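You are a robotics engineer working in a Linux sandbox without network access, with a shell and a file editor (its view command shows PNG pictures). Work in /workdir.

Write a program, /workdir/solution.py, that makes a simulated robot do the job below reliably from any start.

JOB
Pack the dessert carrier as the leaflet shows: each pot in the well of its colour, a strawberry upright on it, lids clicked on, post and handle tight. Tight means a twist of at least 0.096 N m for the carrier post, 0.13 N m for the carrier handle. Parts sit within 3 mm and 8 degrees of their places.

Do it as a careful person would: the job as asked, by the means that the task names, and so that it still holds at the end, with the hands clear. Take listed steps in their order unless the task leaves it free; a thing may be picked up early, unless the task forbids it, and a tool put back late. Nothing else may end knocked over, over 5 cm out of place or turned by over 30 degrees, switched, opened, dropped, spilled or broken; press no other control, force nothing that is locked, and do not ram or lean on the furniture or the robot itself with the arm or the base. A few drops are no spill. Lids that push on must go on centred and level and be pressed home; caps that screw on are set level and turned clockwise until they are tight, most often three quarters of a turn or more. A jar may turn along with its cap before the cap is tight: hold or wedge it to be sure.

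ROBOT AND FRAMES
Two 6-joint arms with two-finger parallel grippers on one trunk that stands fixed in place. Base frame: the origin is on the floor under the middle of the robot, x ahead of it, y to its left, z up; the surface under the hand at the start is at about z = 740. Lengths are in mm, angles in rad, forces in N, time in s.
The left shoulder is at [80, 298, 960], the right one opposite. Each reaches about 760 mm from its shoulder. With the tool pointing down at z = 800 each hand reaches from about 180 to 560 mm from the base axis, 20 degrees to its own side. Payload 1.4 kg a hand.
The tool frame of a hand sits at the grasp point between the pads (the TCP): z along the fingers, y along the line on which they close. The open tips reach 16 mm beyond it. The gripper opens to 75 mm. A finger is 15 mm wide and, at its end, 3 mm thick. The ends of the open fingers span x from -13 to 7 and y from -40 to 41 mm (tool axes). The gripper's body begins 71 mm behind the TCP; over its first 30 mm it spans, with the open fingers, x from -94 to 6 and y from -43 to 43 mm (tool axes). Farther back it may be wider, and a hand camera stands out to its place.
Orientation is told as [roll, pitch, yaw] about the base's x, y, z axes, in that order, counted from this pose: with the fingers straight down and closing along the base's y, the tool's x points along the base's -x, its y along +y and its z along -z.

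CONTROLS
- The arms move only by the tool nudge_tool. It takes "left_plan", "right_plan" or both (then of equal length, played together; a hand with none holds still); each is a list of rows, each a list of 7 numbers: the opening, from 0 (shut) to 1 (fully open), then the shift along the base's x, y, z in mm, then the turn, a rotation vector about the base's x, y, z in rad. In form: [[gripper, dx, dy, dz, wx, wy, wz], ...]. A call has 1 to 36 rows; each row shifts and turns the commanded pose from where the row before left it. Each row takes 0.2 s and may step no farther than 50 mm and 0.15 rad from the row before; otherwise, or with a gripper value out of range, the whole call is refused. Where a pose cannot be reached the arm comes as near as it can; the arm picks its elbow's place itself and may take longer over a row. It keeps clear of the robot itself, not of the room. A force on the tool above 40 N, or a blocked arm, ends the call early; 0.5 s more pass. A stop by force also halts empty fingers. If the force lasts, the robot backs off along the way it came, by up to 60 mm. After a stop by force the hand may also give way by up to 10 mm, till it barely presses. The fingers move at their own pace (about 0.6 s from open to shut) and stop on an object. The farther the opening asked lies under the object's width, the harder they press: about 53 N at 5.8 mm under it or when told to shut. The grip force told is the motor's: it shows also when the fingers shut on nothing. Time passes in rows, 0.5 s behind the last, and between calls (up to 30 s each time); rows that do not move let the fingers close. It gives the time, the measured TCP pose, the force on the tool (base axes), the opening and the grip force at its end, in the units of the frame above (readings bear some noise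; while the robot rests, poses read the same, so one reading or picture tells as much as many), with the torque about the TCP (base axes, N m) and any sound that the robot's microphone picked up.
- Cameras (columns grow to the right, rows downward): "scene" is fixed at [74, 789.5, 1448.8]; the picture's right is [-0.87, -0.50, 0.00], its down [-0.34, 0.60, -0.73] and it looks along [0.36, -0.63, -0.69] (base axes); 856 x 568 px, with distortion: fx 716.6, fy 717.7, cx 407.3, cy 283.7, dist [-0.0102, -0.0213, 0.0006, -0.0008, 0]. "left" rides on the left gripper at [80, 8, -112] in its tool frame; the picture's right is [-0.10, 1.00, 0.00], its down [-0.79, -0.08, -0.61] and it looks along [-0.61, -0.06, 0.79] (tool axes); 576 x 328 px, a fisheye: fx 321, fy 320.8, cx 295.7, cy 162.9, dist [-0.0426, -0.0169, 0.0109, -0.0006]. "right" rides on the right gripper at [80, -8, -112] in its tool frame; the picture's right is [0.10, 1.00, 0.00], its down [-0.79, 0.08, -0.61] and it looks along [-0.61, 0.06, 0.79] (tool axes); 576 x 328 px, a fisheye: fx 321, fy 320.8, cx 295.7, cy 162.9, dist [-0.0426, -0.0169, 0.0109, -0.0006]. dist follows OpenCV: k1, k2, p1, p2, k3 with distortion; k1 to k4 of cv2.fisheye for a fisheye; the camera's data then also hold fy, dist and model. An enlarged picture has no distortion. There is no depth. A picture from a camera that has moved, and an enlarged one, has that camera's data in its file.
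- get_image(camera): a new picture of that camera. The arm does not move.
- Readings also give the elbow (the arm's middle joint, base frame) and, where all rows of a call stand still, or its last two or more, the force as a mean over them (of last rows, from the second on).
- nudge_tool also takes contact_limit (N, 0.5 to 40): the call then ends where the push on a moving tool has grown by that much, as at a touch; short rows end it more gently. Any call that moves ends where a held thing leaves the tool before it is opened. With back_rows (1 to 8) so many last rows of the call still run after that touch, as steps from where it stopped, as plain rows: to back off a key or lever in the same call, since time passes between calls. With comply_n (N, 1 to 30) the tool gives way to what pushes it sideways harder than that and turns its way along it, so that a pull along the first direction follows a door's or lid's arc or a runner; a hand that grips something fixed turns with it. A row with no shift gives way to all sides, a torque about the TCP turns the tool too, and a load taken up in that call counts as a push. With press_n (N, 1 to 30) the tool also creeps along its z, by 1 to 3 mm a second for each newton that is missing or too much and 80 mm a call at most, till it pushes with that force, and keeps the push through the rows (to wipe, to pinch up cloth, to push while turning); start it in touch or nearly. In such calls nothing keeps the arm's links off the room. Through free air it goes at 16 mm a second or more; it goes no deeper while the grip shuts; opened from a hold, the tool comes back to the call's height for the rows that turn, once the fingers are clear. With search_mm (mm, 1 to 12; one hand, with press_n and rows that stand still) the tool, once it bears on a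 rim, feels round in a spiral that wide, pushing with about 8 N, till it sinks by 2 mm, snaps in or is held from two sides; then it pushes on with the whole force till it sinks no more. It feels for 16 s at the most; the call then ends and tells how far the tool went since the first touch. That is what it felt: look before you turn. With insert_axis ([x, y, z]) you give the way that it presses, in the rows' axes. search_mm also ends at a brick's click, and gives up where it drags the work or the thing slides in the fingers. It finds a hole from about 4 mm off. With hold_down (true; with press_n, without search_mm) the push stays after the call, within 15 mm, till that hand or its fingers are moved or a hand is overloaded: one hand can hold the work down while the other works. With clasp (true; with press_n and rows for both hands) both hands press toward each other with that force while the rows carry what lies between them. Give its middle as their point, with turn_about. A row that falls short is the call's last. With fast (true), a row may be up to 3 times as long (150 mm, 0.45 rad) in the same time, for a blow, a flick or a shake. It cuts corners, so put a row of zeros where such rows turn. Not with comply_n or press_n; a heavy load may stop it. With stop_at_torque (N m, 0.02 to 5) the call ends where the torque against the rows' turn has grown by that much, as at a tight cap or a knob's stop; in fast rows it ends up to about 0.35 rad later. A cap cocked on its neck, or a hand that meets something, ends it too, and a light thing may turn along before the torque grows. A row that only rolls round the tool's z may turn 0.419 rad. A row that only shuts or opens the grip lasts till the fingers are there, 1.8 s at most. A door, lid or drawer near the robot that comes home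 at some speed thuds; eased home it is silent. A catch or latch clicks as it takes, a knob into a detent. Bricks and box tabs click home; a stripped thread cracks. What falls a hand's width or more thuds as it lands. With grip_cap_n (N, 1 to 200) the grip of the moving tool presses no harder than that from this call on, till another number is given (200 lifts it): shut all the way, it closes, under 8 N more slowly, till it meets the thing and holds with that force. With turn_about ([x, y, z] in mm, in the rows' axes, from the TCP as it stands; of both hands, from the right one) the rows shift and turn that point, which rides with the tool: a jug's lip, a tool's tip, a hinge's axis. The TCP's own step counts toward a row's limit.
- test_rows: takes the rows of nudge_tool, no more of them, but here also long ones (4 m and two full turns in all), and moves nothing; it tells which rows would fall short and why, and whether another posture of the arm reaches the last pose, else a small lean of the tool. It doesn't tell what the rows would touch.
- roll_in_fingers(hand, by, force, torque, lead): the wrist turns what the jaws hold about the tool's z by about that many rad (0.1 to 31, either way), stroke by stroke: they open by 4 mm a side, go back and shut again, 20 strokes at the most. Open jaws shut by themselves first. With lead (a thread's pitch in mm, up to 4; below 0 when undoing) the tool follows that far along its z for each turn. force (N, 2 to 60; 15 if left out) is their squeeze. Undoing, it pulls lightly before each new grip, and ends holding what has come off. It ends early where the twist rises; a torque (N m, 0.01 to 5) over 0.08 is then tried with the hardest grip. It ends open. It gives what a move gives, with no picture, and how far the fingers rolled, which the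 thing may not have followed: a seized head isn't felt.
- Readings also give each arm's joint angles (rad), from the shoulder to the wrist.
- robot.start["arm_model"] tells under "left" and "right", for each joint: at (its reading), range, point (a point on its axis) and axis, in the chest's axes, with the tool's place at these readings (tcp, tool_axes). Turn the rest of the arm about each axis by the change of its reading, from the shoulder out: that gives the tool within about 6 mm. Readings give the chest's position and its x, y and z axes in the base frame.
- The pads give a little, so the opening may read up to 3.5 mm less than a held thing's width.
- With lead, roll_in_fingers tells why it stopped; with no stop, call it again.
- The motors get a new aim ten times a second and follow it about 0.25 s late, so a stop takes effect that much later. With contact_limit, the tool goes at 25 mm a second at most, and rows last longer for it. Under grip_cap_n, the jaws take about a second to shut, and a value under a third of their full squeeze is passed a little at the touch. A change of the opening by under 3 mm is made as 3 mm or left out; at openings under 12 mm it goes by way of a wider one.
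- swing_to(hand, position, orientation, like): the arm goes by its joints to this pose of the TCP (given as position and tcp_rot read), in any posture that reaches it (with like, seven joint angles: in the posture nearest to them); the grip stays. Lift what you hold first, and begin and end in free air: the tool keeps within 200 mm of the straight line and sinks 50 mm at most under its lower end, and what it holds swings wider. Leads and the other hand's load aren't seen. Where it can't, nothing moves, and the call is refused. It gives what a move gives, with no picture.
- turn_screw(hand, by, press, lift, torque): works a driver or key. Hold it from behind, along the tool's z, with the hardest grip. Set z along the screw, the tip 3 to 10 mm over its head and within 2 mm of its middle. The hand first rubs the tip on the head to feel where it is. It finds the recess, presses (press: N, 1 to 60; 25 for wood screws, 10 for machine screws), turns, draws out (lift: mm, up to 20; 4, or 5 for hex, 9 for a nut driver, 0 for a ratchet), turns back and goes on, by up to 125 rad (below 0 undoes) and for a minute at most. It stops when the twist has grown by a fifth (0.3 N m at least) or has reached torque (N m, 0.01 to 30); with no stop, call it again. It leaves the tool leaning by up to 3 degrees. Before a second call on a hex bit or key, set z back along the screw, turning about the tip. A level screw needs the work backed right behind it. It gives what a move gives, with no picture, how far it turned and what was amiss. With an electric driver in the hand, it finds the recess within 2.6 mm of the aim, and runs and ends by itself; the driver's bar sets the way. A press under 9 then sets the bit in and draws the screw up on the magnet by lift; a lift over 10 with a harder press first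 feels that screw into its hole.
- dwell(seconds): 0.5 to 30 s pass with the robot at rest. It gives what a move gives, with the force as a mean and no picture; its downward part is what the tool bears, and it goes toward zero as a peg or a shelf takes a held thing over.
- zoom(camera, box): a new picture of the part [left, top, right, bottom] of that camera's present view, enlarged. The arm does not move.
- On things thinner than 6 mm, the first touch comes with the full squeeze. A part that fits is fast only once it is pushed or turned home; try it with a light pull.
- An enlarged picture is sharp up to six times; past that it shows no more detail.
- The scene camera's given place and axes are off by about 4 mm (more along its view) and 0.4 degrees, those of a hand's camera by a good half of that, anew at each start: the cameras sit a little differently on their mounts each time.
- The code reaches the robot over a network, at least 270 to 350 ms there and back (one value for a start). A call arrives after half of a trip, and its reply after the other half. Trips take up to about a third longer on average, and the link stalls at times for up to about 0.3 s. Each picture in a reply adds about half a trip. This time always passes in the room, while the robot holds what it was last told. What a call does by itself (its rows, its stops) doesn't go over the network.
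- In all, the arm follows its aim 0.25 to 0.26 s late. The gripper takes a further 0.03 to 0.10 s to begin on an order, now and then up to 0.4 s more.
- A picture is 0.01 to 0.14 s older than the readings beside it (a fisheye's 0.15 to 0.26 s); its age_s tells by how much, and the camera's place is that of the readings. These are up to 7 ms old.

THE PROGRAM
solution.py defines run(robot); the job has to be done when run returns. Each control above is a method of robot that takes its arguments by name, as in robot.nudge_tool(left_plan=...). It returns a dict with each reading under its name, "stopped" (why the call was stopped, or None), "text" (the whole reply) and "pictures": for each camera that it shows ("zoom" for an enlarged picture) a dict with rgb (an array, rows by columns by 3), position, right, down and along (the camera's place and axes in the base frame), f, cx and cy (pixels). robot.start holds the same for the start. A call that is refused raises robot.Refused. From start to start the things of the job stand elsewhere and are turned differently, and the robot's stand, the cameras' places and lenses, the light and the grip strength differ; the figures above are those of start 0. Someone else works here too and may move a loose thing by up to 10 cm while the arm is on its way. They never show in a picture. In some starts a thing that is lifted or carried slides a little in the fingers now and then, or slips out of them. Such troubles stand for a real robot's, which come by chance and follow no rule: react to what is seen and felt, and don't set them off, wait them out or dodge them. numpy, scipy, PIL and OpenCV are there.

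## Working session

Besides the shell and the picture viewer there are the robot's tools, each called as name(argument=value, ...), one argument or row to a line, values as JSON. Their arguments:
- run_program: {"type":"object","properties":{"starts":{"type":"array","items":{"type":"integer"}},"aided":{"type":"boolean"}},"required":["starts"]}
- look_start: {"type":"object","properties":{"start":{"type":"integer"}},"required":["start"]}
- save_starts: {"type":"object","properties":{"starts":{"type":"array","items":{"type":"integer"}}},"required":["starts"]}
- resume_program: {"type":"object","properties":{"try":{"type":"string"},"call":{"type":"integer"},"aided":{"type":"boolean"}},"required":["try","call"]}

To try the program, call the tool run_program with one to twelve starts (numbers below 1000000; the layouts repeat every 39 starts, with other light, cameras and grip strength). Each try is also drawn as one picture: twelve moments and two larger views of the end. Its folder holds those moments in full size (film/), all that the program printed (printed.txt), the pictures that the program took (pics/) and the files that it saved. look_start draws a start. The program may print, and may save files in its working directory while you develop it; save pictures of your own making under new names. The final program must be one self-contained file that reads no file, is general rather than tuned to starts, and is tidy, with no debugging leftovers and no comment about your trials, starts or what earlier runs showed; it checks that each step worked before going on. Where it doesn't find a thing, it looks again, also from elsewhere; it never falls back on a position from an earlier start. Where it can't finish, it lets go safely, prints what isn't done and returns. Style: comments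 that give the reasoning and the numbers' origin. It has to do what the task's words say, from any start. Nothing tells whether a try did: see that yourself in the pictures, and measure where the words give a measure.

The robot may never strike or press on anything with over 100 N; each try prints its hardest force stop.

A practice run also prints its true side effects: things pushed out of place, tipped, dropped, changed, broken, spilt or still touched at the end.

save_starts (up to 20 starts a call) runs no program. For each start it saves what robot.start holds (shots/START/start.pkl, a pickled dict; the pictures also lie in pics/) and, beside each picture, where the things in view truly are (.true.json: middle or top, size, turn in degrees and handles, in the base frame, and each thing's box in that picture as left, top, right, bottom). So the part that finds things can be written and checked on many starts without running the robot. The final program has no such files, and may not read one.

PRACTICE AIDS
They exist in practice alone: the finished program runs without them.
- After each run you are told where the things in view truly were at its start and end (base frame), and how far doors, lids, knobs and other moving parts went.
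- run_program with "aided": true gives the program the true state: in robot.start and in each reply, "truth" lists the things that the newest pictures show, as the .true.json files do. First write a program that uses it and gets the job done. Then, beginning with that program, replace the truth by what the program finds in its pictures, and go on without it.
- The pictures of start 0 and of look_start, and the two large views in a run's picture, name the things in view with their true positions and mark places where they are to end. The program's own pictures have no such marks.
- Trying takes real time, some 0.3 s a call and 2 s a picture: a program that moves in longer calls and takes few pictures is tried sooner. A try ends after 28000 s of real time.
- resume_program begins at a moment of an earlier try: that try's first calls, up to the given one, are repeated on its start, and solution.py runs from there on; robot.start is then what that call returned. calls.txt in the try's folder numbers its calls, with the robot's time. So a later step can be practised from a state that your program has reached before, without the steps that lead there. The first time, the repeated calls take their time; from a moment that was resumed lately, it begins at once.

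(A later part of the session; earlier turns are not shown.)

```bash
cd /workdir && sed -n 372,402p src/f_hands.py; cat src/e_world.py
```

```text
        Gives how far, in mm, its underside has moved from where it was thought to be.
        """
        thing, to_camera, fits = view.arm.held, inv(view.arm.mount), []
        down = -view.arm.tool(view.q)[2, :3] * [1, 0, 1]
        looks, screens = ([POST.bodies + [SHOULDER_RIM]], []) if thing.kind is POST else (thing.kind.looks, thing.kind.own_screens)
        for slide, tip, bodies in itertools.product((0, 4, 8, 13), (0, -0.14, 0.14), looks):
            guess = nudged(pose(), np.r_[slide * down, 0, tip, 0]) @ thing.hold
            fit = Fit(lambda x: [(view, to_camera @ nudged(pose(), x) @ guess, bodies, screens)], [2, 0.6, 2, 0.01, 0.04, 0.01])
            fit.frame, fit.score = nudged(pose(), fit.x) @ guess, fit.score - 5 * bool(slide or tip)
            fits.append(fit)
        fit, before = best_fit(fits), thing.hold
        say("held", thing.kind.name, round(fit.support, 2), fit.count, gap(fit.frame, before) * DEG, fits.index(fit) // len(thing.kind.looks))  # DEV
        keep("held " + thing.kind.name, view, fit.frame, fit.seen, before)  # DEV
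        if fit.support > 0.4:
            thing.hold = fit.frame
        return norm(gap(thing.hold, before)[:3])

    # -- taking and putting

    def take(self, arm, thing, shape):
        """Take hold of a thing at the tool pose `shape` in its frame; False if it is not where it was thought."""
        self.use(arm)
        arm.opening, planned = GRIPS[thing.kind].opening, thing.frame
        self.travel(arm, self.hovering(arm, planned @ shape))
        view = arm.look()
        keep("hover " + thing.kind.name, view, thing.frame)  # DEV
        if thing in self.sighted:
            self.observe(view)
            if thing.view is not view:
                fit = self.sight(view, thing, (6, 1.5, 0.005, 0.1))
# --------------------------------------------------------------- calibration

def calibrate(arms, base):
    """Fit both arms' error models to all the sightings of the base and of known places; gives the base's pose."""
    size = len(ERROR_SPREAD)
    data = [[np.array(column) for column in zip(*arm.sightings)] for arm in arms]

    def residuals(x):
        out = [x[:-3]]
        for k, arm in enumerate(arms):
            if arm.sightings:
                q, in_camera, whiten, known = data[k]
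                place = np.where(np.isnan(known), upright(*x[-3:-1], yaw=x[-1]), known)
                seen = arm.tool(q, x[k * size:(k + 1) * size] * ERROR_SPREAD) @ arm.mount @ in_camera
                miss = np.c_[(seen - place)[:, :3, 3], rotvec(seen[:, :3, :3] @ place[:, :3, :3].transpose(0, 2, 1))]
                out.append(np.einsum("nij,nj->ni", whiten, miss).ravel())
        return np.concatenate(out)

    first = np.r_[np.ravel([arm.errors / ERROR_SPREAD for arm in arms]), base[:2, 3], yaw_of(base)]
    x = least_squares(residuals, first, loss="soft_l1", f_scale=2.0, x_scale="jac", max_nfev=15).x
    for k, arm in enumerate(arms):
        arm.errors = x[k * size:(k + 1) * size] * ERROR_SPREAD
    return upright(*x[-3:-1], yaw=x[-1])


def note_sighting(view, frame, cover, known=np.full((4, 4), np.nan)):
    """Keep a sighting of the base, or of a known place; joint play adds about 0.8 mm and 3 mrad to the fit's doubt."""
    whiten = np.linalg.inv(np.linalg.cholesky(cover + np.diag([0.8, 0.8, 0.6, 0.003, 0.003, 0.003]) ** 2))
    view.arm.sightings.append((view.q, inv(view.frame) @ frame, whiten, known))


# ----------------------------------------------------------------- obstacles

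# The slab on which the arms stand overhangs the table; its size is measured in pictures.
SLAB_FRONT, SLAB_END = 160.0, 430.0
SLAB = Body(rounded_box((120, SLAB_END, 30), 0.5, (SLAB_FRONT - 120, 0, 830)), GLOOM, ("table", "floor", "brown", "pink"), 400)


def column(body):
    """An upright prism, with a rounded rectangle for its ground plan, that holds the body."""
    flat = body.points[:, :2].astype(np.float32)
    centre, size, degrees = cv2.minAreaRect(flat)
    spare = size[0] * size[1] - cv2.contourArea(cv2.convexHull(flat))
    corner = min(np.sqrt(max(spare, 0) / (4 - np.pi)), min(size) / 2)
    return np.array(centre), rot(np.radians(degrees) * UP)[:2, :2], np.array(size) / 2 - corner, corner, body.points[:, 2].max()


def beside(points, column):
    """How far points (x, y) lie outside a column's ground plan."""
    centre, axes, half, corner, _ = column
    local = abs((points - centre) @ axes) - half
    return norm(np.maximum(local, 0)) + np.minimum(local.max(-1), 0) - corner


def box_points(low, high, step):
    grid = np.stack(np.meshgrid(*(np.linspace(a, b, int((b - a) / step) + 2) for a, b in zip(low, high))), -1).reshape(-1, 3)
    return grid[((grid == low) | (grid == high)).any(1)]


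def hand_points(opening):
    """Points on the fingers, the gripper's body and motor, and the camera with its bracket, as pictures show them."""
    fingers = np.array([a + share * (b - a) for side in (1, -1) for a, b in itertools.pairwise(finger(opening, side))
                        for share in np.linspace(0, 1, int((a[0, 2] - b[0, 2]) / 9) + 1, endpoint=False)])
    root = box_points((-95, opening / 2, -66), (-76, opening / 2 + 26, -50), 30)
    camera = apply(pose((88, 0, -122), rot([0, np.pi / 4, 0])), box_points((-12, -13, -12), (12, 13, 12), 20))
    return np.vstack([fingers.reshape(-1, 3), (fingers[:, :2] + fingers[:, 2:]).reshape(-1, 3) / 2, root, root * [1, -1, 1],
                      box_points((-94, -43, -101), (7, 43, -66), 18), box_points((-74, -30, -200), (-14, 30, -125), 40),
                      box_points((8, -13, -128), (72, 13, -117), 27), camera])


WRIST_MOTOR = box_points((-146, -33, -203), (-84, 33, -133), 34)  # juts out, and does not roll with the tool


# ----------------------------------------------------------------- the world

DEV_FITS = []  # DEV
FARTHEST = 730.0  # from an arm's foot: nothing that lies further off can be a part of the job


class Thing:
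    """A thing on the table, as far as the pictures bear it out, or in a hand, or packed."""

    def __init__(self, kind, frame, doubt):
        self.kind, self.frame, self.doubt, self.trust = kind, frame, doubt, 0.0
        self.view, self.latest = None, frame  # the last view of it, and its pose by that view alone
        self.hold = None  # its pose in the tool's frame, while it is held
        self.seat = None  # its pose in the base's frame, once it is packed
        self.turned = 0.0  # how far it has been screwed on
        self.inspected = False  # whether it has been seen from three sides since it last moved

    def solids(self):
        return placed(self.kind.solids, self.frame)

    def middle(self):
        return apply(self.frame, UP * self.kind.height / 2)


class World:
    """Where everything is."""

    def __init__(self, robot):
        self.robot, self.arms = robot, [Arm(robot, name) for name in ("left", "right")]
        self.base, self.kinds = None, list(KINDS)
        self.sighted, self.packed = [], []
        self.blanks = []  # (kind, place) of sightings that a closer look did not bear out
        self.bare, self.green = np.zeros((2, *GRID.shape[:2]), np.float32)  # where table and board have been seen
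        self.votes = np.zeros((len(WELLS), len(FLAVOURS)))  # for each well's colour
        self.scenery = np.full(GRID.shape[:2], np.inf)  # how far off the leaflet and the like are

    def wanted(self, kind):
        """How many things of a kind should be lying on the table."""
        taken = self.packed + self.fallen() + [arm.held for arm in self.arms if arm.held]
        taken += [thing for thing in self.sighted if thing.kind is HANDLE and kind is LAID_HANDLE]
        return kind.number - sum(thing.kind.name == kind.name for thing in taken)

    def fallen(self):
        return [thing for thing in self.sighted if thing.kind is not thing.kind.upright]

    def loose(self, *kinds):
        """The best attested things on the table."""
        return [thing for kind in kinds or self.kinds for thing in
                sorted((one for one in self.sighted if one.kind is kind), key=lambda one: -one.trust)[:max(self.wanted(kind), 0)]]

    def solids(self, without=()):
        things = self.loose() + self.fallen() + self.packed + ([self.base] if self.base else [])
        return [body for thing in things if thing not in without for body in thing.solids()]

    def stacked(self, frame):
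        """What is packed in the same well as a place: it lies between the fingers, and is no obstacle."""
        return [thing for thing in self.packed if norm(thing.seat[:2, 3]) > 20 > norm((thing.frame - frame)[:2, 3])]

    def columns(self, without=()):
        feet = [Body(lathe([(50, -100), (50, 40)], arm.root)) for arm in self.arms]
        return [column(body) for body in self.solids(without) + self.board() + placed([SLAB], pose((3, 0, 0))) + feet]

    def clearance(self, arm, q, points, columns, enough=30.0):
        """For each posture of an arm: how near its wrist and some points of its tool come to anything."""
        parts = ((arm.tool(q), points), (arm.tool(q * (np.arange(6) != ROLL)), WRIST_MOTOR))
        points = np.concatenate([one @ np.swapaxes(at[..., :3, :3], -1, -2) + at[..., None, :3, 3] for at, one in parts], -2)
        x, y, z = np.moveaxis(points, -1, 0)
        cell = np.moveaxis(((points[..., :2] - GRID[0, 0]) / GRID_STEP).astype(int).clip(0, np.array(GRID.shape[:2]) - 1), -1, 0)
        least = np.minimum(3 * (z - TABLE), enough)  # flat tops are known better than the places of things
        least = np.minimum(least, np.maximum(self.scenery[tuple(cell)], z - TABLE - 300))
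        for one in columns:
            reach = abs(one[1]) @ one[2] + one[3] + enough
            near = (z < one[4] + enough) & (abs(x - one[0][0]) < reach[0]) & (abs(y - one[0][1]) < reach[1])
            if near.any():
                side, over = beside(points[near, :2], one), (z[near] - one[4]) * (3 if one[4] < TABLE + 10 else 1)
                least[near] = np.minimum(least[near], np.where(np.minimum(side, over) > 0, np.hypot(side, over), np.maximum(side, over)))
        return least.min(-1)

    def screens(self, view, point, reach, without=()):
        """The solids that may hide something within reach of a point."""
        eye, found = view.frame[:3, 3], []
        held = view.arm.held
        solids = self.solids(without) + ([] if held in (None, *without) else placed(held.kind.solids, view.arm.tool(view.q) @ held.hold))
        for body in solids:
            middle = body.points.mean(0)
            share = (middle - eye) @ (point - eye) / norm(point - eye) ** 2
            if 0 < share < 1 and norm(eye + share * (point - eye) - middle) < reach + norm(body.points - middle).max():
                found.append(body)
        return found + [SLAB] * bool(eye[0] < SLAB_FRONT)

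    def sight(self, view, thing, spread, screens=(), **options):
        """Fit a thing to a view, from where it is thought to be."""
        screens = [*screens, *self.screens(view, thing.middle(), thing.kind.radius, [thing, self.base])]
        return locate(view, thing.kind, thing.frame, spread, screens=screens, **options)

    def forget(self, thing):
        self.sighted = [one for one in self.sighted if one is not thing]

    def dismiss(self, thing):
        self.forget(thing)
        self.blanks.append((thing.kind.upright, thing.frame[:2, 3]))

    def dismissed(self, kind, places):
        return np.any([norm(places - place) < 25 for one, place in self.blanks if one is kind], 0)

    def move_base(self, frame):
        self.base.frame = frame
        for thing in self.packed:
            thing.frame = frame @ thing.seat

    def note_wells(self, view, base):
        """Count the colours on the wells' rings while they are empty; older views fade, as the base may turn."""
        if not any(thing.kind in POTS.values() for thing in self.packed):
            uv = view.project(apply(base, [lathe([(31.5, 12)], well) for well in WELLS]))
            self.votes = 0.7 * self.votes + np.transpose([(view.share((name,), uv) * view.visible(uv)).sum(1) for name in FLAVOURS])

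    def well(self, colour):
        """The well of a colour, by the order of the four that the pictures bear out best."""
        order = max(itertools.permutations(range(len(WELLS))), key=lambda order: self.votes[order, range(len(WELLS))].sum())
        return WELLS[order[FLAVOURS.index(colour)]]

    def note_bare(self, view):
        self.bare = np.maximum(self.bare, ground(view, ("table",), 0)[0])
        self.green = np.maximum(self.green, ground(view, ("green",), BOARD_TOP)[0])

    def note_lifted(self, thing):
        """Where a thing stood on the table itself, the table is bare."""
        if thing.frame[2, 3] < TABLE + 3:
            self.bare[beside(GRID, column(thing.solids()[0])) < 9] = 1

    def board(self):
        """The green board that the post comes on, and its two pegs; nothing if it has not been seen."""
        cells = GRID[largest_patch(cv2.erode(self.green, np.ones((3, 3))) > 0.5)]
        if len(cells) < 250:
            return []
        centre, axes, half = column(Body(np.c_[cells, cells[:, 0]]))[:3]
        along = axes[:, half.argmax()]
        frame = upright(*centre, yaw=np.arctan2(along[1], along[0]))
        return placed([Body(rounded_box((100, 35, 4), 1, (0, 0, 4)))]
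                      + [Body(lathe([(5, 8), (5, 22)], (x, 0, 0))) for x in (-PEG_OFFSET, PEG_OFFSET)], frame)

    def table_top(self):
        """The bare table on the grid, without stray patches of its colour."""
        _, labels, stats, _ = cv2.connectedComponentsWithStats((self.bare > 0.5).astype(np.uint8))
        return (labels > 0) & (stats[labels, cv2.CC_STAT_AREA] > 0.1 * (labels > 0).sum())

    def map_scenery(self):
        """Great patches at the back where no table shows are the leaflet and the like: note how far away they are."""
        top = self.table_top()
        unknown = ~top & np.maximum.accumulate(top)
        for one in self.columns():
            unknown &= beside(GRID, one) > 25
        great = cv2.morphologyEx(unknown.astype(np.uint8), cv2.MORPH_OPEN, ring(0, 60)(around(60)).astype(np.uint8))
        self.scenery = cv2.distanceTransform(1 - great, cv2.DIST_L2, 5) * GRID_STEP

    def observe(self, view):
        """Bring the map of loose things up to date with a view."""
        self.note_bare(view)
        eye, plate = view.frame[:3, 3], column(self.base.solids()[0])
        table = GRID[self.table_top()].astype(np.float32)
        for kind in filter(self.wanted, self.kinds):
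            for score, frame in kind.spot(view, PROOF[kind][0]):
                if (not within(table, frame[None, :2, 3])[0] or (kind in POTS.values() and beside(frame[:2, 3], plate) < 10)
                        or min(norm(frame[:2, 3] - arm.root[:2]) for arm in self.arms) > FARTHEST or self.dismissed(kind, frame[:2, 3])
                        or any(norm((one.frame - frame)[:2, 3]) < one.kind.radius + 10 for one in self.fallen())):
                    continue
                known = [one for one in self.sighted if one.kind is kind and norm(one.frame[:2, 3] - frame[:2, 3]) < 26 + 0.3 * kind.radius]
                frame = self.supported(view, kind, frame)
                screens = self.screens(view, apply(frame, UP * kind.height / 2), kind.radius, known)
                fit = locate(view, kind, frame, (6, 1.5, 0.005, 0.1), (6, 4, 2.5), screens)
                if kind is POST and not proven(kind, fit):  # on its peg it may lean by 9 degrees; the marks find its tip
                    away, tip = heading(np.arctan2(*(frame[:3, 3] - eye)[1::-1])), pose(UP * kind.height)
                    fit = best_fit(locate(view, kind, nudged(frame @ tip, np.r_[0, 0, 0, lean * away]) @ inv(tip),
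                                          (6, 1.5, 0.02, 0), (6, 4, 2.5), screens) for lean in (-0.13, 0.13))
                if proven(kind, fit):
                    ray = fit.frame[:3, 3] - eye
                    doubt = 0.01 * norm(ray) ** 2 / abs(ray[2]) * np.sqrt(sum(body.count for body in kind.bodies) / fit.count)
                    self.merge(known[0] if known else None, Thing(kind, fit.frame, doubt), view)
            for thing in [one for one in self.sighted if one.kind is kind and one.view is not view]:
                self.miss(thing, view)

    def miss(self, thing, view):
        """Trust a thing less that should have been spotted in a view; forget it only if its very colour is gone."""
        eye, middle = view.frame[:3, 3], thing.middle()
        rim = middle + lathe([(thing.kind.radius + 10, 0)])[::9]
        if (norm(middle - eye) < min(480, 2 * (eye - middle)[2]) and view.visible(view.project(rim)).all()
                and not any(body.covers(eye, rim).any() for body in self.screens(view, middle, thing.kind.radius, [thing]))
                and not proven(thing.kind, self.sight(view, thing, (4, 1, 0.005, 0.05)))):
            height, region, names, _ = thing.kind.marks[0]
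            area = around(thing.kind.radius + 10).reshape(-1, 2)
            marked = apply(thing.frame @ inv(thing.kind.rests), np.insert(area[region(area)], 2, height, axis=1))
            thing.trust -= 1.5 if view.share(names, view.project(marked)).mean() < 0.35 else 0.4 * thing.trust
            if thing.trust <= 0:
                self.forget(thing)

    def merge(self, known, seen, view):
        if known is None:
            known = seen
            self.sighted.append(seen)
        else:
            seen.frame = aligned(seen.frame, known.frame, seen.kind.period)
            step = gap(seen.frame, known.frame)
            # The nearer picture counts for much more, since its errors are not independent of the others'.
            share = known.doubt ** 4 / (known.doubt ** 4 + seen.doubt ** 4)
            known.frame, known.doubt = nudged(known.frame, share * step), min(known.doubt, seen.doubt)
        known.trust, known.view, known.latest = min(known.trust + 1, 2.5), view, seen.frame

    def supported(self, view, kind, frame):
        """A spotted thing's pose, drawn up the line of sight if it turns out to rest on the slate or the board."""
        ray = view.frame[:3, 3] - frame[:3, 3]
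        if kind is BERRY:
            higher = shifted(frame, ray * MAT_TOP / ray[2])
            uv = view.project(higher[:3, 3] + lathe([(18, 0)]))
            dark, table = (view.share(names, uv).mean() for names in (GLOOM, ("table",)))
            return higher if dark > table else frame
        if kind is LAID_HANDLE:
            higher = shifted(frame, ray * BOARD_TOP / ray[2])
            weight = apply(higher, (0, -7, 0))[:2]
            return higher if any(beside(weight, column(body)) < 3 for body in self.board()) else frame
        return frame

    # -- fallen things

    def strays(self, kind, views):
        """The points where some views agree on a patch of a kind's colour that nothing on the map accounts for, best first."""
        fall = FALLS[kind]
        alike = [one for one in self.loose() + self.packed if one.kind in FALLS and FALLS[one.kind].colour == fall.colour]
        for view in views:
            view.classes["stray"] = view.classes[fall.colour].copy()
            for body in (body for one in alike + [self.base] * (fall.colour == "white") for body in one.solids()):
                outline = view.project(body.outline(view.frame[:3, 3])[0])
                if view.visible(outline).any():
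                    cv2.fillPoly(view.classes["stray"], [np.rint(outline).astype(np.int32)], 0)
                    cv2.polylines(view.classes["stray"], [np.rint(outline).astype(np.int32)], True, 0, 7)
        inner, outer = (ring(*radii)(around(fall.patch + 20)).astype(np.float32)
                        for radii in ((0, fall.patch), (fall.patch + 8, fall.patch + 20)))
        columns, heights, scores = self.columns(), np.arange(8, 100, 9), []
        support = np.max([(beside(GRID, one) < fall.width / 2) * (one[4] - TABLE) for one in columns if one[4] < 830], 0)
        for height in heights:
            share, seen = np.sum([ground(view, ("stray",), height) for view in views], 0)
            score = average(share / np.maximum(seen, 1.5), inner / inner.sum() - outer / outer.sum())
            scores.append(score * (height < support + fall.width / 2 + 12))
        on_table = within(GRID[self.table_top()].astype(np.float32), GRID.reshape(-1, 2), 10).reshape(GRID.shape[:2])
        near = np.min([norm(GRID - arm.root[:2]) for arm in self.arms], 0) < FARTHEST
        scores, found = np.array(scores) * (on_table & near & (self.scenery > 0) & ~self.dismissed(kind, GRID)), []
        while len(found) < 4 and scores.max() > 0.04:
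            level, *cell = np.unravel_index(scores.argmax(), scores.shape)
            found.append(np.r_[GRID[tuple(cell)], TABLE + heights[level]])
            say("stray", kind.name, round(scores.max(), 2), found[-1])  # DEV
            scores[:, norm(GRID - GRID[tuple(cell)]) < fall.patch + 30] = 0
        return found

    def fit_any_way(self, kind, views, point):
        """The kind and frame of a thing that some views show round a point, however it lies; None if they show none."""
        fall, fits = FALLS[kind], []
        screens = [self.screens(view, point, fall.patch, [self.base, *self.stacked(pose(point))]) for view in views]
        for tilt, turn in np.radians(fall.rests):
            for yaw in RING[::3 if kind is POST else 6 if tilt % np.pi or kind is BERRY else len(RING)]:
                centre = pose(point, rot(yaw * UP) @ rot([0, tilt, 0]) @ rot(turn * UP))

                def own(x, shift=0.0):
                    return shifted(nudged(centre, x[:6]), shift) @ pose(-UP * fall.middle)

                hiding = [placed(bodies, inv(own(np.zeros(6)))) + fall.bodies * (kind is POST) for bodies in screens]
                # Each view may be a millimetre or two adrift of the others.
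                fit = Fit(lambda x: [(view, inv(view.frame) @ own(x, x[6 + 3 * k:9 + 3 * k]), fall.bodies, hiding[k])
                                     for k, view in enumerate(views)], [8] * 3 + [0.25] * 3 + [1.2] * 3 * len(views), (16, 8, 4, 2))
                fit.frame = own(fit.x)
                if kind in POTS.values() and self.upside_down(views, fit.frame):
                    fit.frame = fit.frame @ pose(UP * (2 + FLUFF_TOP), DOWN_AXES)
                fit.found = self.resting(kind, fit.frame)
                fits += [fit] * bool(fit.found)
        fit = max(fits, key=lambda one: one.score, default=None)
        say("anyway", kind.name, point, fit and (round(fit.support, 2), fit.count, fit.frame[:3, 2], fit.found[1][:3, 3], np.round(fit.score), np.round(max([f.score for f in fits if (f.found[0] is kind) != (fit.found[0] is kind)], default=-99))))  # DEV
        DEV_FITS[:] = fits  # DEV
        return fit.found if fit and fit.support > (0.7 if kind is BERRY else 0.45) and fit.count > 30 else None

    @staticmethod
    def upside_down(views, frame):
        """Whether a pot's biscuit base, the end that differs more from its middle, is at the top of a frame."""
        outward, colours = lathe([(1, 0)]) @ frame[:3, :3].T, []
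        for view in views:
            eye = view.frame[:3, 3] - frame[:3, 3]
            uv = view.project(apply(frame, lathe([(24.9, z) for z in (6, 27, 47)]))).reshape(3, -1, 2)
            facing = (outward @ eye > 0.35 * norm(eye)) & view.visible(uv).all(0)
            colours.append(log_colour(view.colours(uv[:, facing]), view.table))
        colours = np.concatenate(colours, -1)
        low, middle, high = np.median(colours, -1).T * [1, 1, 0.3] if colours.size else np.zeros((3, 3))
        return norm(high - middle) > norm(low - middle)

    def resting(self, kind, frame):
        """For a thing whose own frame has any tilt: the fitting kind and its level frame; None if nothing bears it up there."""
        axis, middle = frame[:3, 2] * (np.sign(frame[2, 2]) if kind is PACK else 1), apply(frame, UP * FALLS[kind].middle)
        degrees = round(np.degrees(np.arccos(axis[2].clip(-1, 1))))
        degrees = 0 if degrees < (20 if kind is BERRY else 7) else 180 if degrees > 168 else degrees
        fallen = tilted(kind, degrees)
        height = middle[2] - apply(fallen.lying, UP * FALLS[kind].middle)[2] - TABLE
        tops = [one[4] - TABLE for one in self.columns() if one[4] < 830 and beside(middle[:2], one) < fallen.radius]
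        if not -6 < height < max([MAT_TOP] + tops) + 5:
            return None
        level = upright(*middle[:2], TABLE + height * (height > 3.5), np.arctan2(axis[1], axis[0]))
        return fallen if degrees else kind, level
```

```bash
cd /workdir && cat src/d_things.py
```

```text
# -------------------------------------------------------------------- things

GRID_STEP = 4.0
GRID = np.stack(np.meshgrid(np.arange(100, 920, GRID_STEP), np.arange(-800, 800, GRID_STEP), indexing="ij"), -1)


@functools.lru_cache(20)
def grid_pixels(view, camera, height):
    eye = np.frombuffer(camera).reshape(4, 4)[:3, 3]
    uv = view.project(np.dstack([GRID, np.full(GRID.shape[:2], TABLE + height)])).astype(np.float32)
    near = norm(GRID - eye[:2]) < 1.9 * (eye[2] - TABLE - height)  # not at a grazing angle
    return uv, (view.visible(uv) & near).astype(np.float32)


def ground(view, names, height):
    """The share of some colours over the grid, taken to lie at a height above the table, and where it is in view."""
    uv, seen = grid_pixels(view, view.frame.tobytes(), height)
    return view.share(names, uv) * seen, seen


def largest_patch(mask):
    _, labels, stats, _ = cv2.connectedComponentsWithStats(mask.astype(np.uint8))
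    return mask & (labels == 1 + np.argmax(np.r_[stats[1:, cv2.CC_STAT_AREA], 0]))


def average(image, kernel):
    return cv2.filter2D(image, -1, kernel, borderType=cv2.BORDER_CONSTANT)


def around(reach):
    steps = np.arange(-int(reach / GRID_STEP), int(reach / GRID_STEP) + 1) * GRID_STEP
    return np.stack(np.meshgrid(steps, steps, indexing="ij"), -1)


def ring(inner, outer):
    return lambda at: (norm(at) >= inner) & (norm(at) <= outer)


def patch(half_x, half_y, x=0, y=0):
    return lambda at: (abs(at - (x, y)) <= (half_x, half_y)).all(-1)


def border(half_x, half_y, width):
    return lambda at: patch(half_x + width, half_y + width)(at) & ~patch(half_x, half_y)(at)


class Kind:
    """A kind of thing. Its frame is in the middle of its underside, z up as it stands when packed.

    bodies give its outline and solids what it hides. marks are (height, region, colours, weight):
    the weighted shares of colours in regions of level planes add up to about 1 where it stands.
    A lopsided thing has several looks, as it may face any way.
    """

    def __init__(self, name, number, radius, height, bodies, marks, solids=None, period=None, rests=np.eye(4), stacked=False):
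        self.name, self.number, self.radius, self.height = name, number, radius, height
        self.bodies, self.marks, self.period, self.rests, self.kernels = bodies, marks, period, rests, None
        self.solids = solids or [Body(lathe([(radius, 0), (radius, height)]))]
        self.own_screens, self.looks = bodies if stacked else [], [bodies]
        self.upright, self.lying = self, np.eye(4)  # for a fallen thing: its kind proper, and that one's frame in this one's

    def spot(self, view, least=0.5):
        """The places in a view that match the marks, best first."""
        cells = np.argwhere(ground(view, self.marks[0][2], self.marks[0][0])[0] > 0.5)
        if len(cells) < 5:
            return []
        area = around(1.45 * self.radius + 28)
        crop = tuple(slice(max(low - len(area), 0), high + len(area)) for low, high in zip(cells.min(0), cells.max(0)))
        maps = [[one[crop] for one in ground(view, names, height)] for height, _, names, _ in self.marks]
        yaws = np.linspace(0, self.period, int(self.period * self.radius / 12), endpoint=False) if self.period else [0.0]
        if self.kernels is None:
            self.kernels = np.array([[region(area @ rot(yaw * UP)[:2, :2]) for _, region, _, _ in self.marks]
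                                     for yaw in yaws], np.float32)
            self.kernels /= self.kernels.sum((2, 3), keepdims=True)
        # A first, rough score over all yaws at once picks the places worth a closer look.
        rough, grid, found = self.score(maps, self.kernels.mean(0)), GRID[crop], []
        for _ in range(self.number + 1):
            cell = np.array(np.unravel_index(rough.argmax(), rough.shape))
            if rough[tuple(cell)] < (0.1 if self.period else least):
                break
            rough[norm(grid - grid[tuple(cell)]) < max(1.5 * self.radius, 30)] = 0
            slack = int(self.radius / 3 / GRID_STEP) if self.period else 0
            window, near = (tuple(slice(max(c - reach, 0), c + reach + 1) for c in cell)
                            for reach in (len(area) // 2 + slack, slack))
            scores, part = np.zeros((len(yaws), *rough.shape), np.float32), [(a[window], b[window]) for a, b in maps]
            for score, kernels in zip(scores, self.kernels):
                score[window] = self.score(part, kernels)
            scores = scores[(slice(None), *near)]
            k, row, column = np.unravel_index(scores.argmax(), scores.shape)
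            if scores.max() > least:
                found.append((float(scores.max()), upright(*grid[near][row, column], yaw=yaws[k]) @ self.rests))
        return sorted(found, key=lambda one: -one[0])

    def score(self, maps, kernels):
        return sum(mark[3] * average(share, kernel) / np.maximum(average(seen, kernel), 0.6)
                   for (share, seen), mark, kernel in zip(maps, self.marks, kernels))


# Sizes in mm, measured in close pictures.
PLATE_HALF, PLATE_TOP, RING_TOP, STUD_TOP = 95.0, 16.0, 28.3, 28.0
WELLS = np.array([(47.35, 47.35, PLATE_TOP), (-47.35, 47.35, PLATE_TOP), (-47.35, -47.35, PLATE_TOP), (47.35, -47.35, PLATE_TOP)])
FLUFF_TOP, POST_SHOULDER, BOARD_TOP, MAT_TOP, PEG_OFFSET = 51.5, 93.0, 8.0, 6.0, 75.0
STEM, BAR_MIDDLE = 26.5, 35.2

RING_COLOURS = FLAVOURS + ("floor",)
WOOD, METAL, GLOOM = ("wood", "yellow"), ("white", "grey", "black", "brown"), ("black", "grey")
RINGS = [Body(lathe([(32.95, 0), (32.95, 11.7), (32.35, 12.3)], well), RING_COLOURS, ("white",), 48) for well in WELLS]
HOLES = [Hole(lathe([(27.8, 0), (27.8, 9.4), (30.8, 12.3)], well), ("white",), RING_COLOURS, 36) for well in WELLS]
PLATE = Body(rounded_box((PLATE_HALF, PLATE_HALF, 8), 3.4, (0, 0, 8)), ("white",), ("table",), 80)


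def on_rings(at):
    return abs(norm(abs(at) - WELLS[0, :2]) - 30) < 5


BASE = Kind("base", 1, 95, RING_TOP, [PLATE] + RINGS + HOLES,
            [(20, on_rings, RING_COLOURS, 0.7), (20, lambda at: patch(92, 92)(at) & ~on_rings(at), ("white",), 0.6),
             (20, lambda at: patch(92, 92)(at) & ~on_rings(at), RING_COLOURS + ("table", "wood"), -0.6),
             (20, border(100, 100, 10), ("white",), -0.3)], [PLATE] + RINGS, np.pi / 2)
POTS = {colour: Kind(colour + " pot", 1, 27, 60, [Body(lathe([(24.9, FLUFF_TOP)]), (colour,), faint=True)],
                     [(50, ring(0, 23), (colour,), 0.85), (28, ring(0, 20), (colour,), 0.3),
                      (50, ring(29, 40), (colour,), -0.5), (0, ring(50, 55), (colour,), -0.7)])
        for colour in FLAVOURS}
PACK = Kind("cool pack", 1, 27, 68,
            [Body(lathe([(24, 0), (27.1, 3), (27.1, 65.2), (24, 68.3)]), ("blue",), count=70),
             Hole(lathe([(9.7, 68.3)]), None, ("blue",), 24, faint=True)],
            [(66, ring(12, 25), ("blue",), 0.6), (4, ring(0, 24), ("blue",), 0.5), (66, ring(30, 40), ("blue",), -0.4)])
# A strawberry's sections (radius, height, shift): its tip leans to one side, and each section is a rounded triangle.
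SECTIONS = np.array([(8.3, 0, -0.7), (11.0, 3.3, -0.5), (13.1, 7.3, -0.3), (13.3, 12.3, 0.2), (12.1, 17.3, 1.0),
                     (10.3, 21.8, 2.0), (8.1, 25.3, 2.9), (5.8, 27.8, 3.8), (2.4, 29.5, 4.6)])
BULGE = 1 + 0.067 * np.sin(2 * RING) - 0.034 * np.cos(3 * RING) + 0.019 * np.sin(3 * RING)
BERRY_FLESH = np.vstack([lathe([(r, 0)]) * BULGE[:, None] + (x, 0, z) for r, z, x in SECTIONS])[::2]
BERRY = Kind("strawberry", 4, 14, 30, [Body(lathe(SECTIONS[:, :2]), ("red",), count=40)],
             [(14, ring(0, 11), ("red",), 1.0), (14, ring(22, 32), ("red", "pink", "white"), -1.0)])
BERRY.looks = [[Body(BERRY_FLESH @ rot(yaw * UP), ("red",), count=40)] for yaw in RING[::4]]
LID = Kind("lid", 4, 30.5, 38,
           [Body(lathe([(30.6, 0), (30.6, 10.3), (29.9, 11.3)]), ("white", "grey"), faint=True),
            Hole(lathe([(23.9, 9.8), (23.9, 11.3)]), None, ("white",), 36)],
           [(11, ring(24, 30), ("white",), 1.2), (11, ring(0, 18), ("white",), -0.6), (11, ring(35, 42), ("white",), -0.6)],
           [Body(lathe([(30.5, 0), (30.5, 11)])), Body(lathe([(25, 11), (24, 30), (12, 38)]))])
DISC = Kind("keeper disc", 1, 82, 18,
            [Body(lathe([(82.4, 0), (82.4, 3.5)]), WOOD, count=90), Body(lathe([(16, 17.5)]), WOOD, count=30, faint=True),
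             Hole(lathe([(4.3, 17.5)]), None, WOOD, 12, faint=True)],
            [(4, ring(50, 80), WOOD, 1.0), (4, ring(86, 104), WOOD, -1.5)],
            [Body(lathe([(82, 0), (82, 4)])), Body(lathe([(16, 4), (16, 18)]))])
POST = Kind("post", 1, 9, 121,
            [Body(lathe([(3.7, 100), (3.7, 120), (3, 121)]), METAL, count=30, faint=True),
             Body(lathe([(7.6, 0), (9, 1.5), (9, 91.5), (7.6, POST_SHOULDER)]), count=60)],
            [(8, ring(10, 22), ("green",), 0.55), (124, ring(0, 4), METAL, 0.25), (113, ring(0, 4), METAL, 0.25),
             (101, ring(0, 8), METAL, 0.35), (116, ring(17, 22), METAL, -0.5)],
            [Body(lathe([(9, 0), (9, POST_SHOULDER)])), Body(lathe([(4, POST_SHOULDER), (4, 121)]))],
            rests=pose((0, 0, BOARD_TOP)), stacked=True)
SHOULDER_RIM = Rim(lathe([(9, 91.3)]), METAL, count=48, faint=True)  # the post's silhouette hardly shows a slide along it
HANDLE_BODIES = [Body(rounded_box((36.3, 10.1, 8.8), 6, (0, 0, BAR_MIDDLE)), GLOOM),
                 Body(lathe([(10.9, 0), (10.9, STEM)]), GLOOM, count=36)]
HANDLE = Kind("handle", 1, 36, 44, HANDLE_BODIES,
              [(40, patch(33, 7), GLOOM, 1.0), (40, border(42, 26, 10), GLOOM, -0.7)], HANDLE_BODIES, np.pi, stacked=True)
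# A lying handle's frame is under the middle of its bar; its thicker stem tips it by 3 degrees.
HANDLE_LYING = pose((0, -35, 11), rot([-np.radians(93), 0, 0]))
LAID_BODIES = [Body(apply(HANDLE_LYING, body.points), GLOOM, count=body.count) for body in HANDLE_BODIES]
LAID_HANDLE = Kind("handle", 1, 36, 22, LAID_BODIES,
                   [(11, patch(33, 7, 0, 10), GLOOM, 0.7), (11, patch(8, 10, 0, -12), GLOOM, 0.4),
                    (11, border(44, 30, 10), GLOOM, -0.9),
                    (11, lambda at: patch(9, 9, 28, -18)(at) | patch(9, 9, -28, -18)(at), GLOOM, -0.3)],
                   LAID_BODIES, 2 * np.pi, pose((0, 11, 0)), stacked=True)
KINDS = [POST, PACK, *POTS.values(), BERRY, LID, DISC, LAID_HANDLE]

# What makes a sighting: the least score of the marks, and share and number of outline points found.
PROOF = {**dict.fromkeys(KINDS, (0.6, 0.45, 14)), **dict.fromkeys(POTS.values(), (0.72, 0.6, 20)),
         POST: (0.9, 0.55, 24), HANDLE: (0.6, 0.6, 30), LAID_HANDLE: (0.6, 0.65, 30)}


class Fall(NamedTuple):
    """What there is to know of a kind of thing that has fallen over, in mm and degrees."""
    colour: str
    bodies: list
    middle: float  # of its coloured part, along its axis; it is gripped there
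    width: float
    patch: float   # the radius of that part
    rests: list    # the tilts, and turns about its axis, at which it comes to rest; first one on its side
    rights: int    # let go at up to this tilt, it surely falls back upright


FALLS = {**{kind: Fall(colour, [Body(lathe([(24.9, 2), (24.9, FLUFF_TOP)]), tuple({colour, "brown"}))], 27, 54, 28,
                       [(90, 0), (50, 0), (0, 0), (180, 0)], 10)
            for colour, kind in POTS.items()},
         PACK: Fall("blue", PACK.bodies[:1], 34, 54, 32, [(90, 0), (50, 0), (0, 0)], 5),
         BERRY: Fall("red", [Body(BERRY_FLESH, ("red", "pink", "brown"), count=40)], 12, 27, 14,
                     [(100, 100), (120, -110), (115, -135), (115, 135), (91, 20), (40, 0), (0, 0)], 25),
         LID: Fall("white", [LID.bodies[0], Hole(lathe([(27.6, 0), (23.9, 9.8), (23.9, 11.3)]), None, ("white",), 36)],
                   5.6, 61, 32, [(109, 0), (0, 0), (180, 0)], 40),
         POST: Fall("white", [POST.bodies[0], Body(POST.bodies[1].points, METAL, faint=True)], 47, 18, 46,
                    [(90, 0), (0, 0)], 0)}


def placed(bodies, frame):
    return [type(body)(apply(frame, body.points), body.inside, body.outside, body.count, body.faint) for body in bodies]


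def best_fit(fits):
    return max(fits, key=lambda fit: fit.score)


def locate(view, kind, frame, spread, reaches=(8, 4, 2.5, 2), screens=()):
    """Fit a thing's outline to a view, from a guess of its pose; screens are bodies, in the room, that may hide it.

    spread tells how far off the guess may be: sideways and in height (mm), in tilt and in yaw (rad).
    """
    screens, to_camera = placed(screens, inv(frame)) + kind.own_screens, inv(view.frame)
    sideways, height, tilt, yaw = spread
    fit = best_fit(Fit(lambda x: [(view, to_camera @ nudged(frame, x), bodies, screens)],
                       [sideways, sideways, height, tilt, tilt, yaw if kind.period else 1e-6], reaches)
                   for bodies in (kind.looks if norm(gap(frame, view.frame)[:3]) < 250 else [kind.bodies]))
    fit.frame = nudged(frame, fit.x)
    return fit


def proven(kind, fit, share=1.0):
    return fit.support > share * PROOF[kind][1] and fit.count >= share * PROOF[kind][2]
```

```bash
cd /workdir && ls runs | tail -12; cat seg.sh lg.sh; ./seg.sh 031_208 740 830 170 | head -90
```

```text
030_start5
030_start7
031_start1
031_start14
031_start195
031_start198
031_start207
031_start208
031_start21
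031_start212
031_start34
031_start5
#!/bin/sh
# seg.sh run from to [width]
awk -v a=$2 -v b=$3 '$1>=a && $1<=b' runs/$1/dev.txt | grep -vE "^[0-9]* (travel|aim)" | sed 's/  */ /g; s/\[ /[/g; s/ \]/]/g' | awk '{k=$1" "$2; if(k!=p||$2!="base")print; p=k}' | cut -c1-${4:-130}
#!/bin/sh
# lg.sh run pattern [width]
grep -E "$2" runs/$1/dev.txt | sed 's/  */ /g; s/\[ /[/g; s/ \]/]/g' | cut -c1-${3:-150}awk: fatal: cannot open file `runs/031_208/dev.txt' for reading: No such file or directory
```

```bash
cd /workdir && ./seg.sh 031_start208 760 830 190 | head -70; cat runs/031_start208/printed.txt | tail -8
```

```text
761 miss [-0.61 -0.92 3.39 2. -1.92 -0.21]
764 grip handle 19.4 32.4 0.5 [-0.61 -0.92 3.39 2. -1.92 -0.21]
766 turn 80 True [2.31 -3.69 -0.5 -0.26 0.25 -79.2] [-1.29 -2.98 3.26] [-0.13 0.24 0.07] 19.4 [-0.13, 0.24, 0.07] [24.02 36.88 -8.56 26.16 26.82 32.83]
769 plan handle [402.47 63.99 864.3] 3.1 0 0.4 0
772 base 0.8 81 [0.86 -3.63 2.23 -0.14 -0.01 0.67] [0.91 0.46 0.6 0.2 0.42 0.69]
772 hover handle [0.86 -3.63 0. 0. 0. 0.67]
774 near 0.85 41 [4.3 -0.21 2.58 0.01 0.02 0.29]
779 grip handle 19.7 33.0 0.0 [-0.65 1. -0.04 0.33 0.49 0.11]
780 STOPPED nudge_tool stopped in row 33 (left hand): the torque grew by the amount asked; the commanded pose is now the measured one
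781 turn 90 False [-1.98 -3.8 -0.22 0.02 0.15 -64.79] [-0.6 0.4 1.1] [0.01 -0.23 0.] 19.7 [0.04, -0.28, -0.04] [0. -2.52 2.49 -2.02 3.16 3.44]
784 plan handle [403.33 60.36 864.3] 3.0 1 0.55 18
787 base 0.8 99 [1.78 6.37 3.5 -0.15 -0.29 0.43] [0.94 0.89 0.69 0.27 0.26 0.68]
787 hover handle [1.78 6.37 0. 0. 0. 0.43]
789 near 0.47 28 [-2.14 3.59 2.69 -0.03 -0.02 0.22]
794 miss [-2.75 -0.87 7.61 1.04 -1.15 -0.95]
797 grip handle 20.2 33.2 1.7 [-2.75 -0.87 7.61 1.04 -1.15 -0.95]
797 TROUBLE the right arm can't go that way
799 TROUBLE the right arm can't go that way
830 base 0.0 0 [0.01 0.08 -0. -0. 0. 0.01] [4. 4. 3. 0.46 0.46 1.72]
830 plan handle [405.11 66.73 864.3] 3.3 1 0.55 18
T 480 the strawberry is not well in its place
T 798 the right arm can't go that way
T 800 the right arm can't go that way
T 833 the carrier base is not where it was
T 866 the carrier base is not where it was
T 899 the carrier base is not where it was
Stopped because the carrier base is not where it was. Not done: tighten the handle; draw the hands back.
real 1972 cpu 148 calls 901 MB 341
```

```bash
cd /workdir && ./seg.sh 031_start208 690 760 190 | head -60; sed -n '784,802p' runs/031_start208/calls.txt | cut -c1-260
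```

```text
693 offer 1.0 38 [4.55 -3.55 2.01 -0.11 0.53 0.67]
695 near 1.0 31 [-0.36 -0.74 0.2 0.04 0.03 0.24]
699 grip handle 20.7 32.8 0.2 [0.15 -0.4 -0.84 0.05 -0.05 -0.14]
703 uses [[5.77 6. 6.17 1.8 1.87 1.68 1.58 1.59 1.67 1.75 1.76 1.77]
703 place handle 0.1 1 [244. -32.]
705 held handle 0.96 26 [-0.79 0.04 -0.11 0.01 0.04 -0.08] 0
708 dip [0. 0.] [-0.77 0.29 -0.65 0.49 0.22 -0.15] [-0.88 0.49 4.42]
711 plan handle [243.23 -31.71 740.] 1.8 0 0.4 1
713 unspotted 1.0 44
713 hover handle [-0.53 -1.8 0.06 -0.01 -0. 0.19]
715 near 1.0 44 [-0.14 0.51 0.06 -0.03 -0.01 0.07]
719 grip handle 20.4 32.9 0.1 [0.32 -0.26 -0.05 -0.01 -0.18 -0.06]
720 put 1.7 22
722 held handle 1.0 28 [-0.8 -0.06 0.38 -0.02 -0.43 -0.09] 0
722 base 0.67 184 [1.67 -3.73 0.46 -0.13 0.06 0.18] [0.62 0.43 0.61 0.21 0.26 0.22]
731 dip [0. 0.] [0.16 1.52 5.3 1.18 0.82 -0.04] [-1.12 1.52 1.74]
732 lower [0.37 1.36 5.25 1.17 0.81 0.01] [-0.19 0.12 7.81]
733 STOPPED nudge_tool stopped in row 4 (left hand): the torque grew by the amount asked; the commanded pose is now the measured one
734 turn 150 False [0.1 0.14 0.27 0.17 -0.26 -4.2] [-0.7 0.1 -2.1] [0.11 0.1 -0.01] 20.2 [0.16, 0.12, -0.07] [0. -2.07 1.64 -3.42 2.74 -1.21]
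735 pull 5.2 4.7 [1.13 -1.2 -4.86]
738 CKPT put the handle on 1612.9
738 plan handle [404.04 60.99 864.3] 2.4 0 0.4 18
740 base 0.73 80 [-0.95 -0.1 1.39 -0.06 -0.04 -0.15] [0.81 0.62 0.63 0.3 0.34 0.54]
740 hover handle [-0.95 -0.1 0. 0. 0. -0.15]
742 near 0.86 43 [3.78 1.75 2.83 -0. 0.02 0.05]
746 grip handle 19.7 33.3 -0.6 [-0.38 -0.75 -0.18 -0.11 -0.1 0.06]
748 turn 140 True [-3.06 -5.83 -0.06 -0.53 -0.66 -140.35] [-2.9 -0.46 2.03] [0.11 -0.12 0.05] 19.7 [0.11, -0.12, 0.05] [-18.57 39.01 -13.4 22.45 6.9 -20.68]
751 plan handle [403.09 60.89 864.3] 3.3 1 0.4 0
754 base 0.84 84 [-0.62 3.09 1.24 -0.44 0.21 0.14] [0.52 1.15 0.78 0.27 0.2 0.51]
754 hover handle [-0.62 3.09 0. 0. 0. 0.14]
756 near 0.79 38 [0.67 3.18 2.37 -0.03 -0.01 -0.12]
784 1729.2 s nudge_tool
785 1734.0 s nudge_tool
786 1740.1 s nudge_tool
787 1740.5 s get_image
788 1743.7 s nudge_tool
789 1744.1 s get_image
790 1746.5 s nudge_tool
791 1748.5 s nudge_tool
792 1750.9 s nudge_tool
793 1752.8 s nudge_tool
794 1755.0 s nudge_tool
795 1756.3 s nudge_tool
796 1758.7 s nudge_tool
797 1759.8 s nudge_tool
798 1761.0 s nudge_tool
799 1762.2 s nudge_tool
800 1764.7 s nudge_tool
801 1771.7 s nudge_tool
802 1775.4 s nudge_tool
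```

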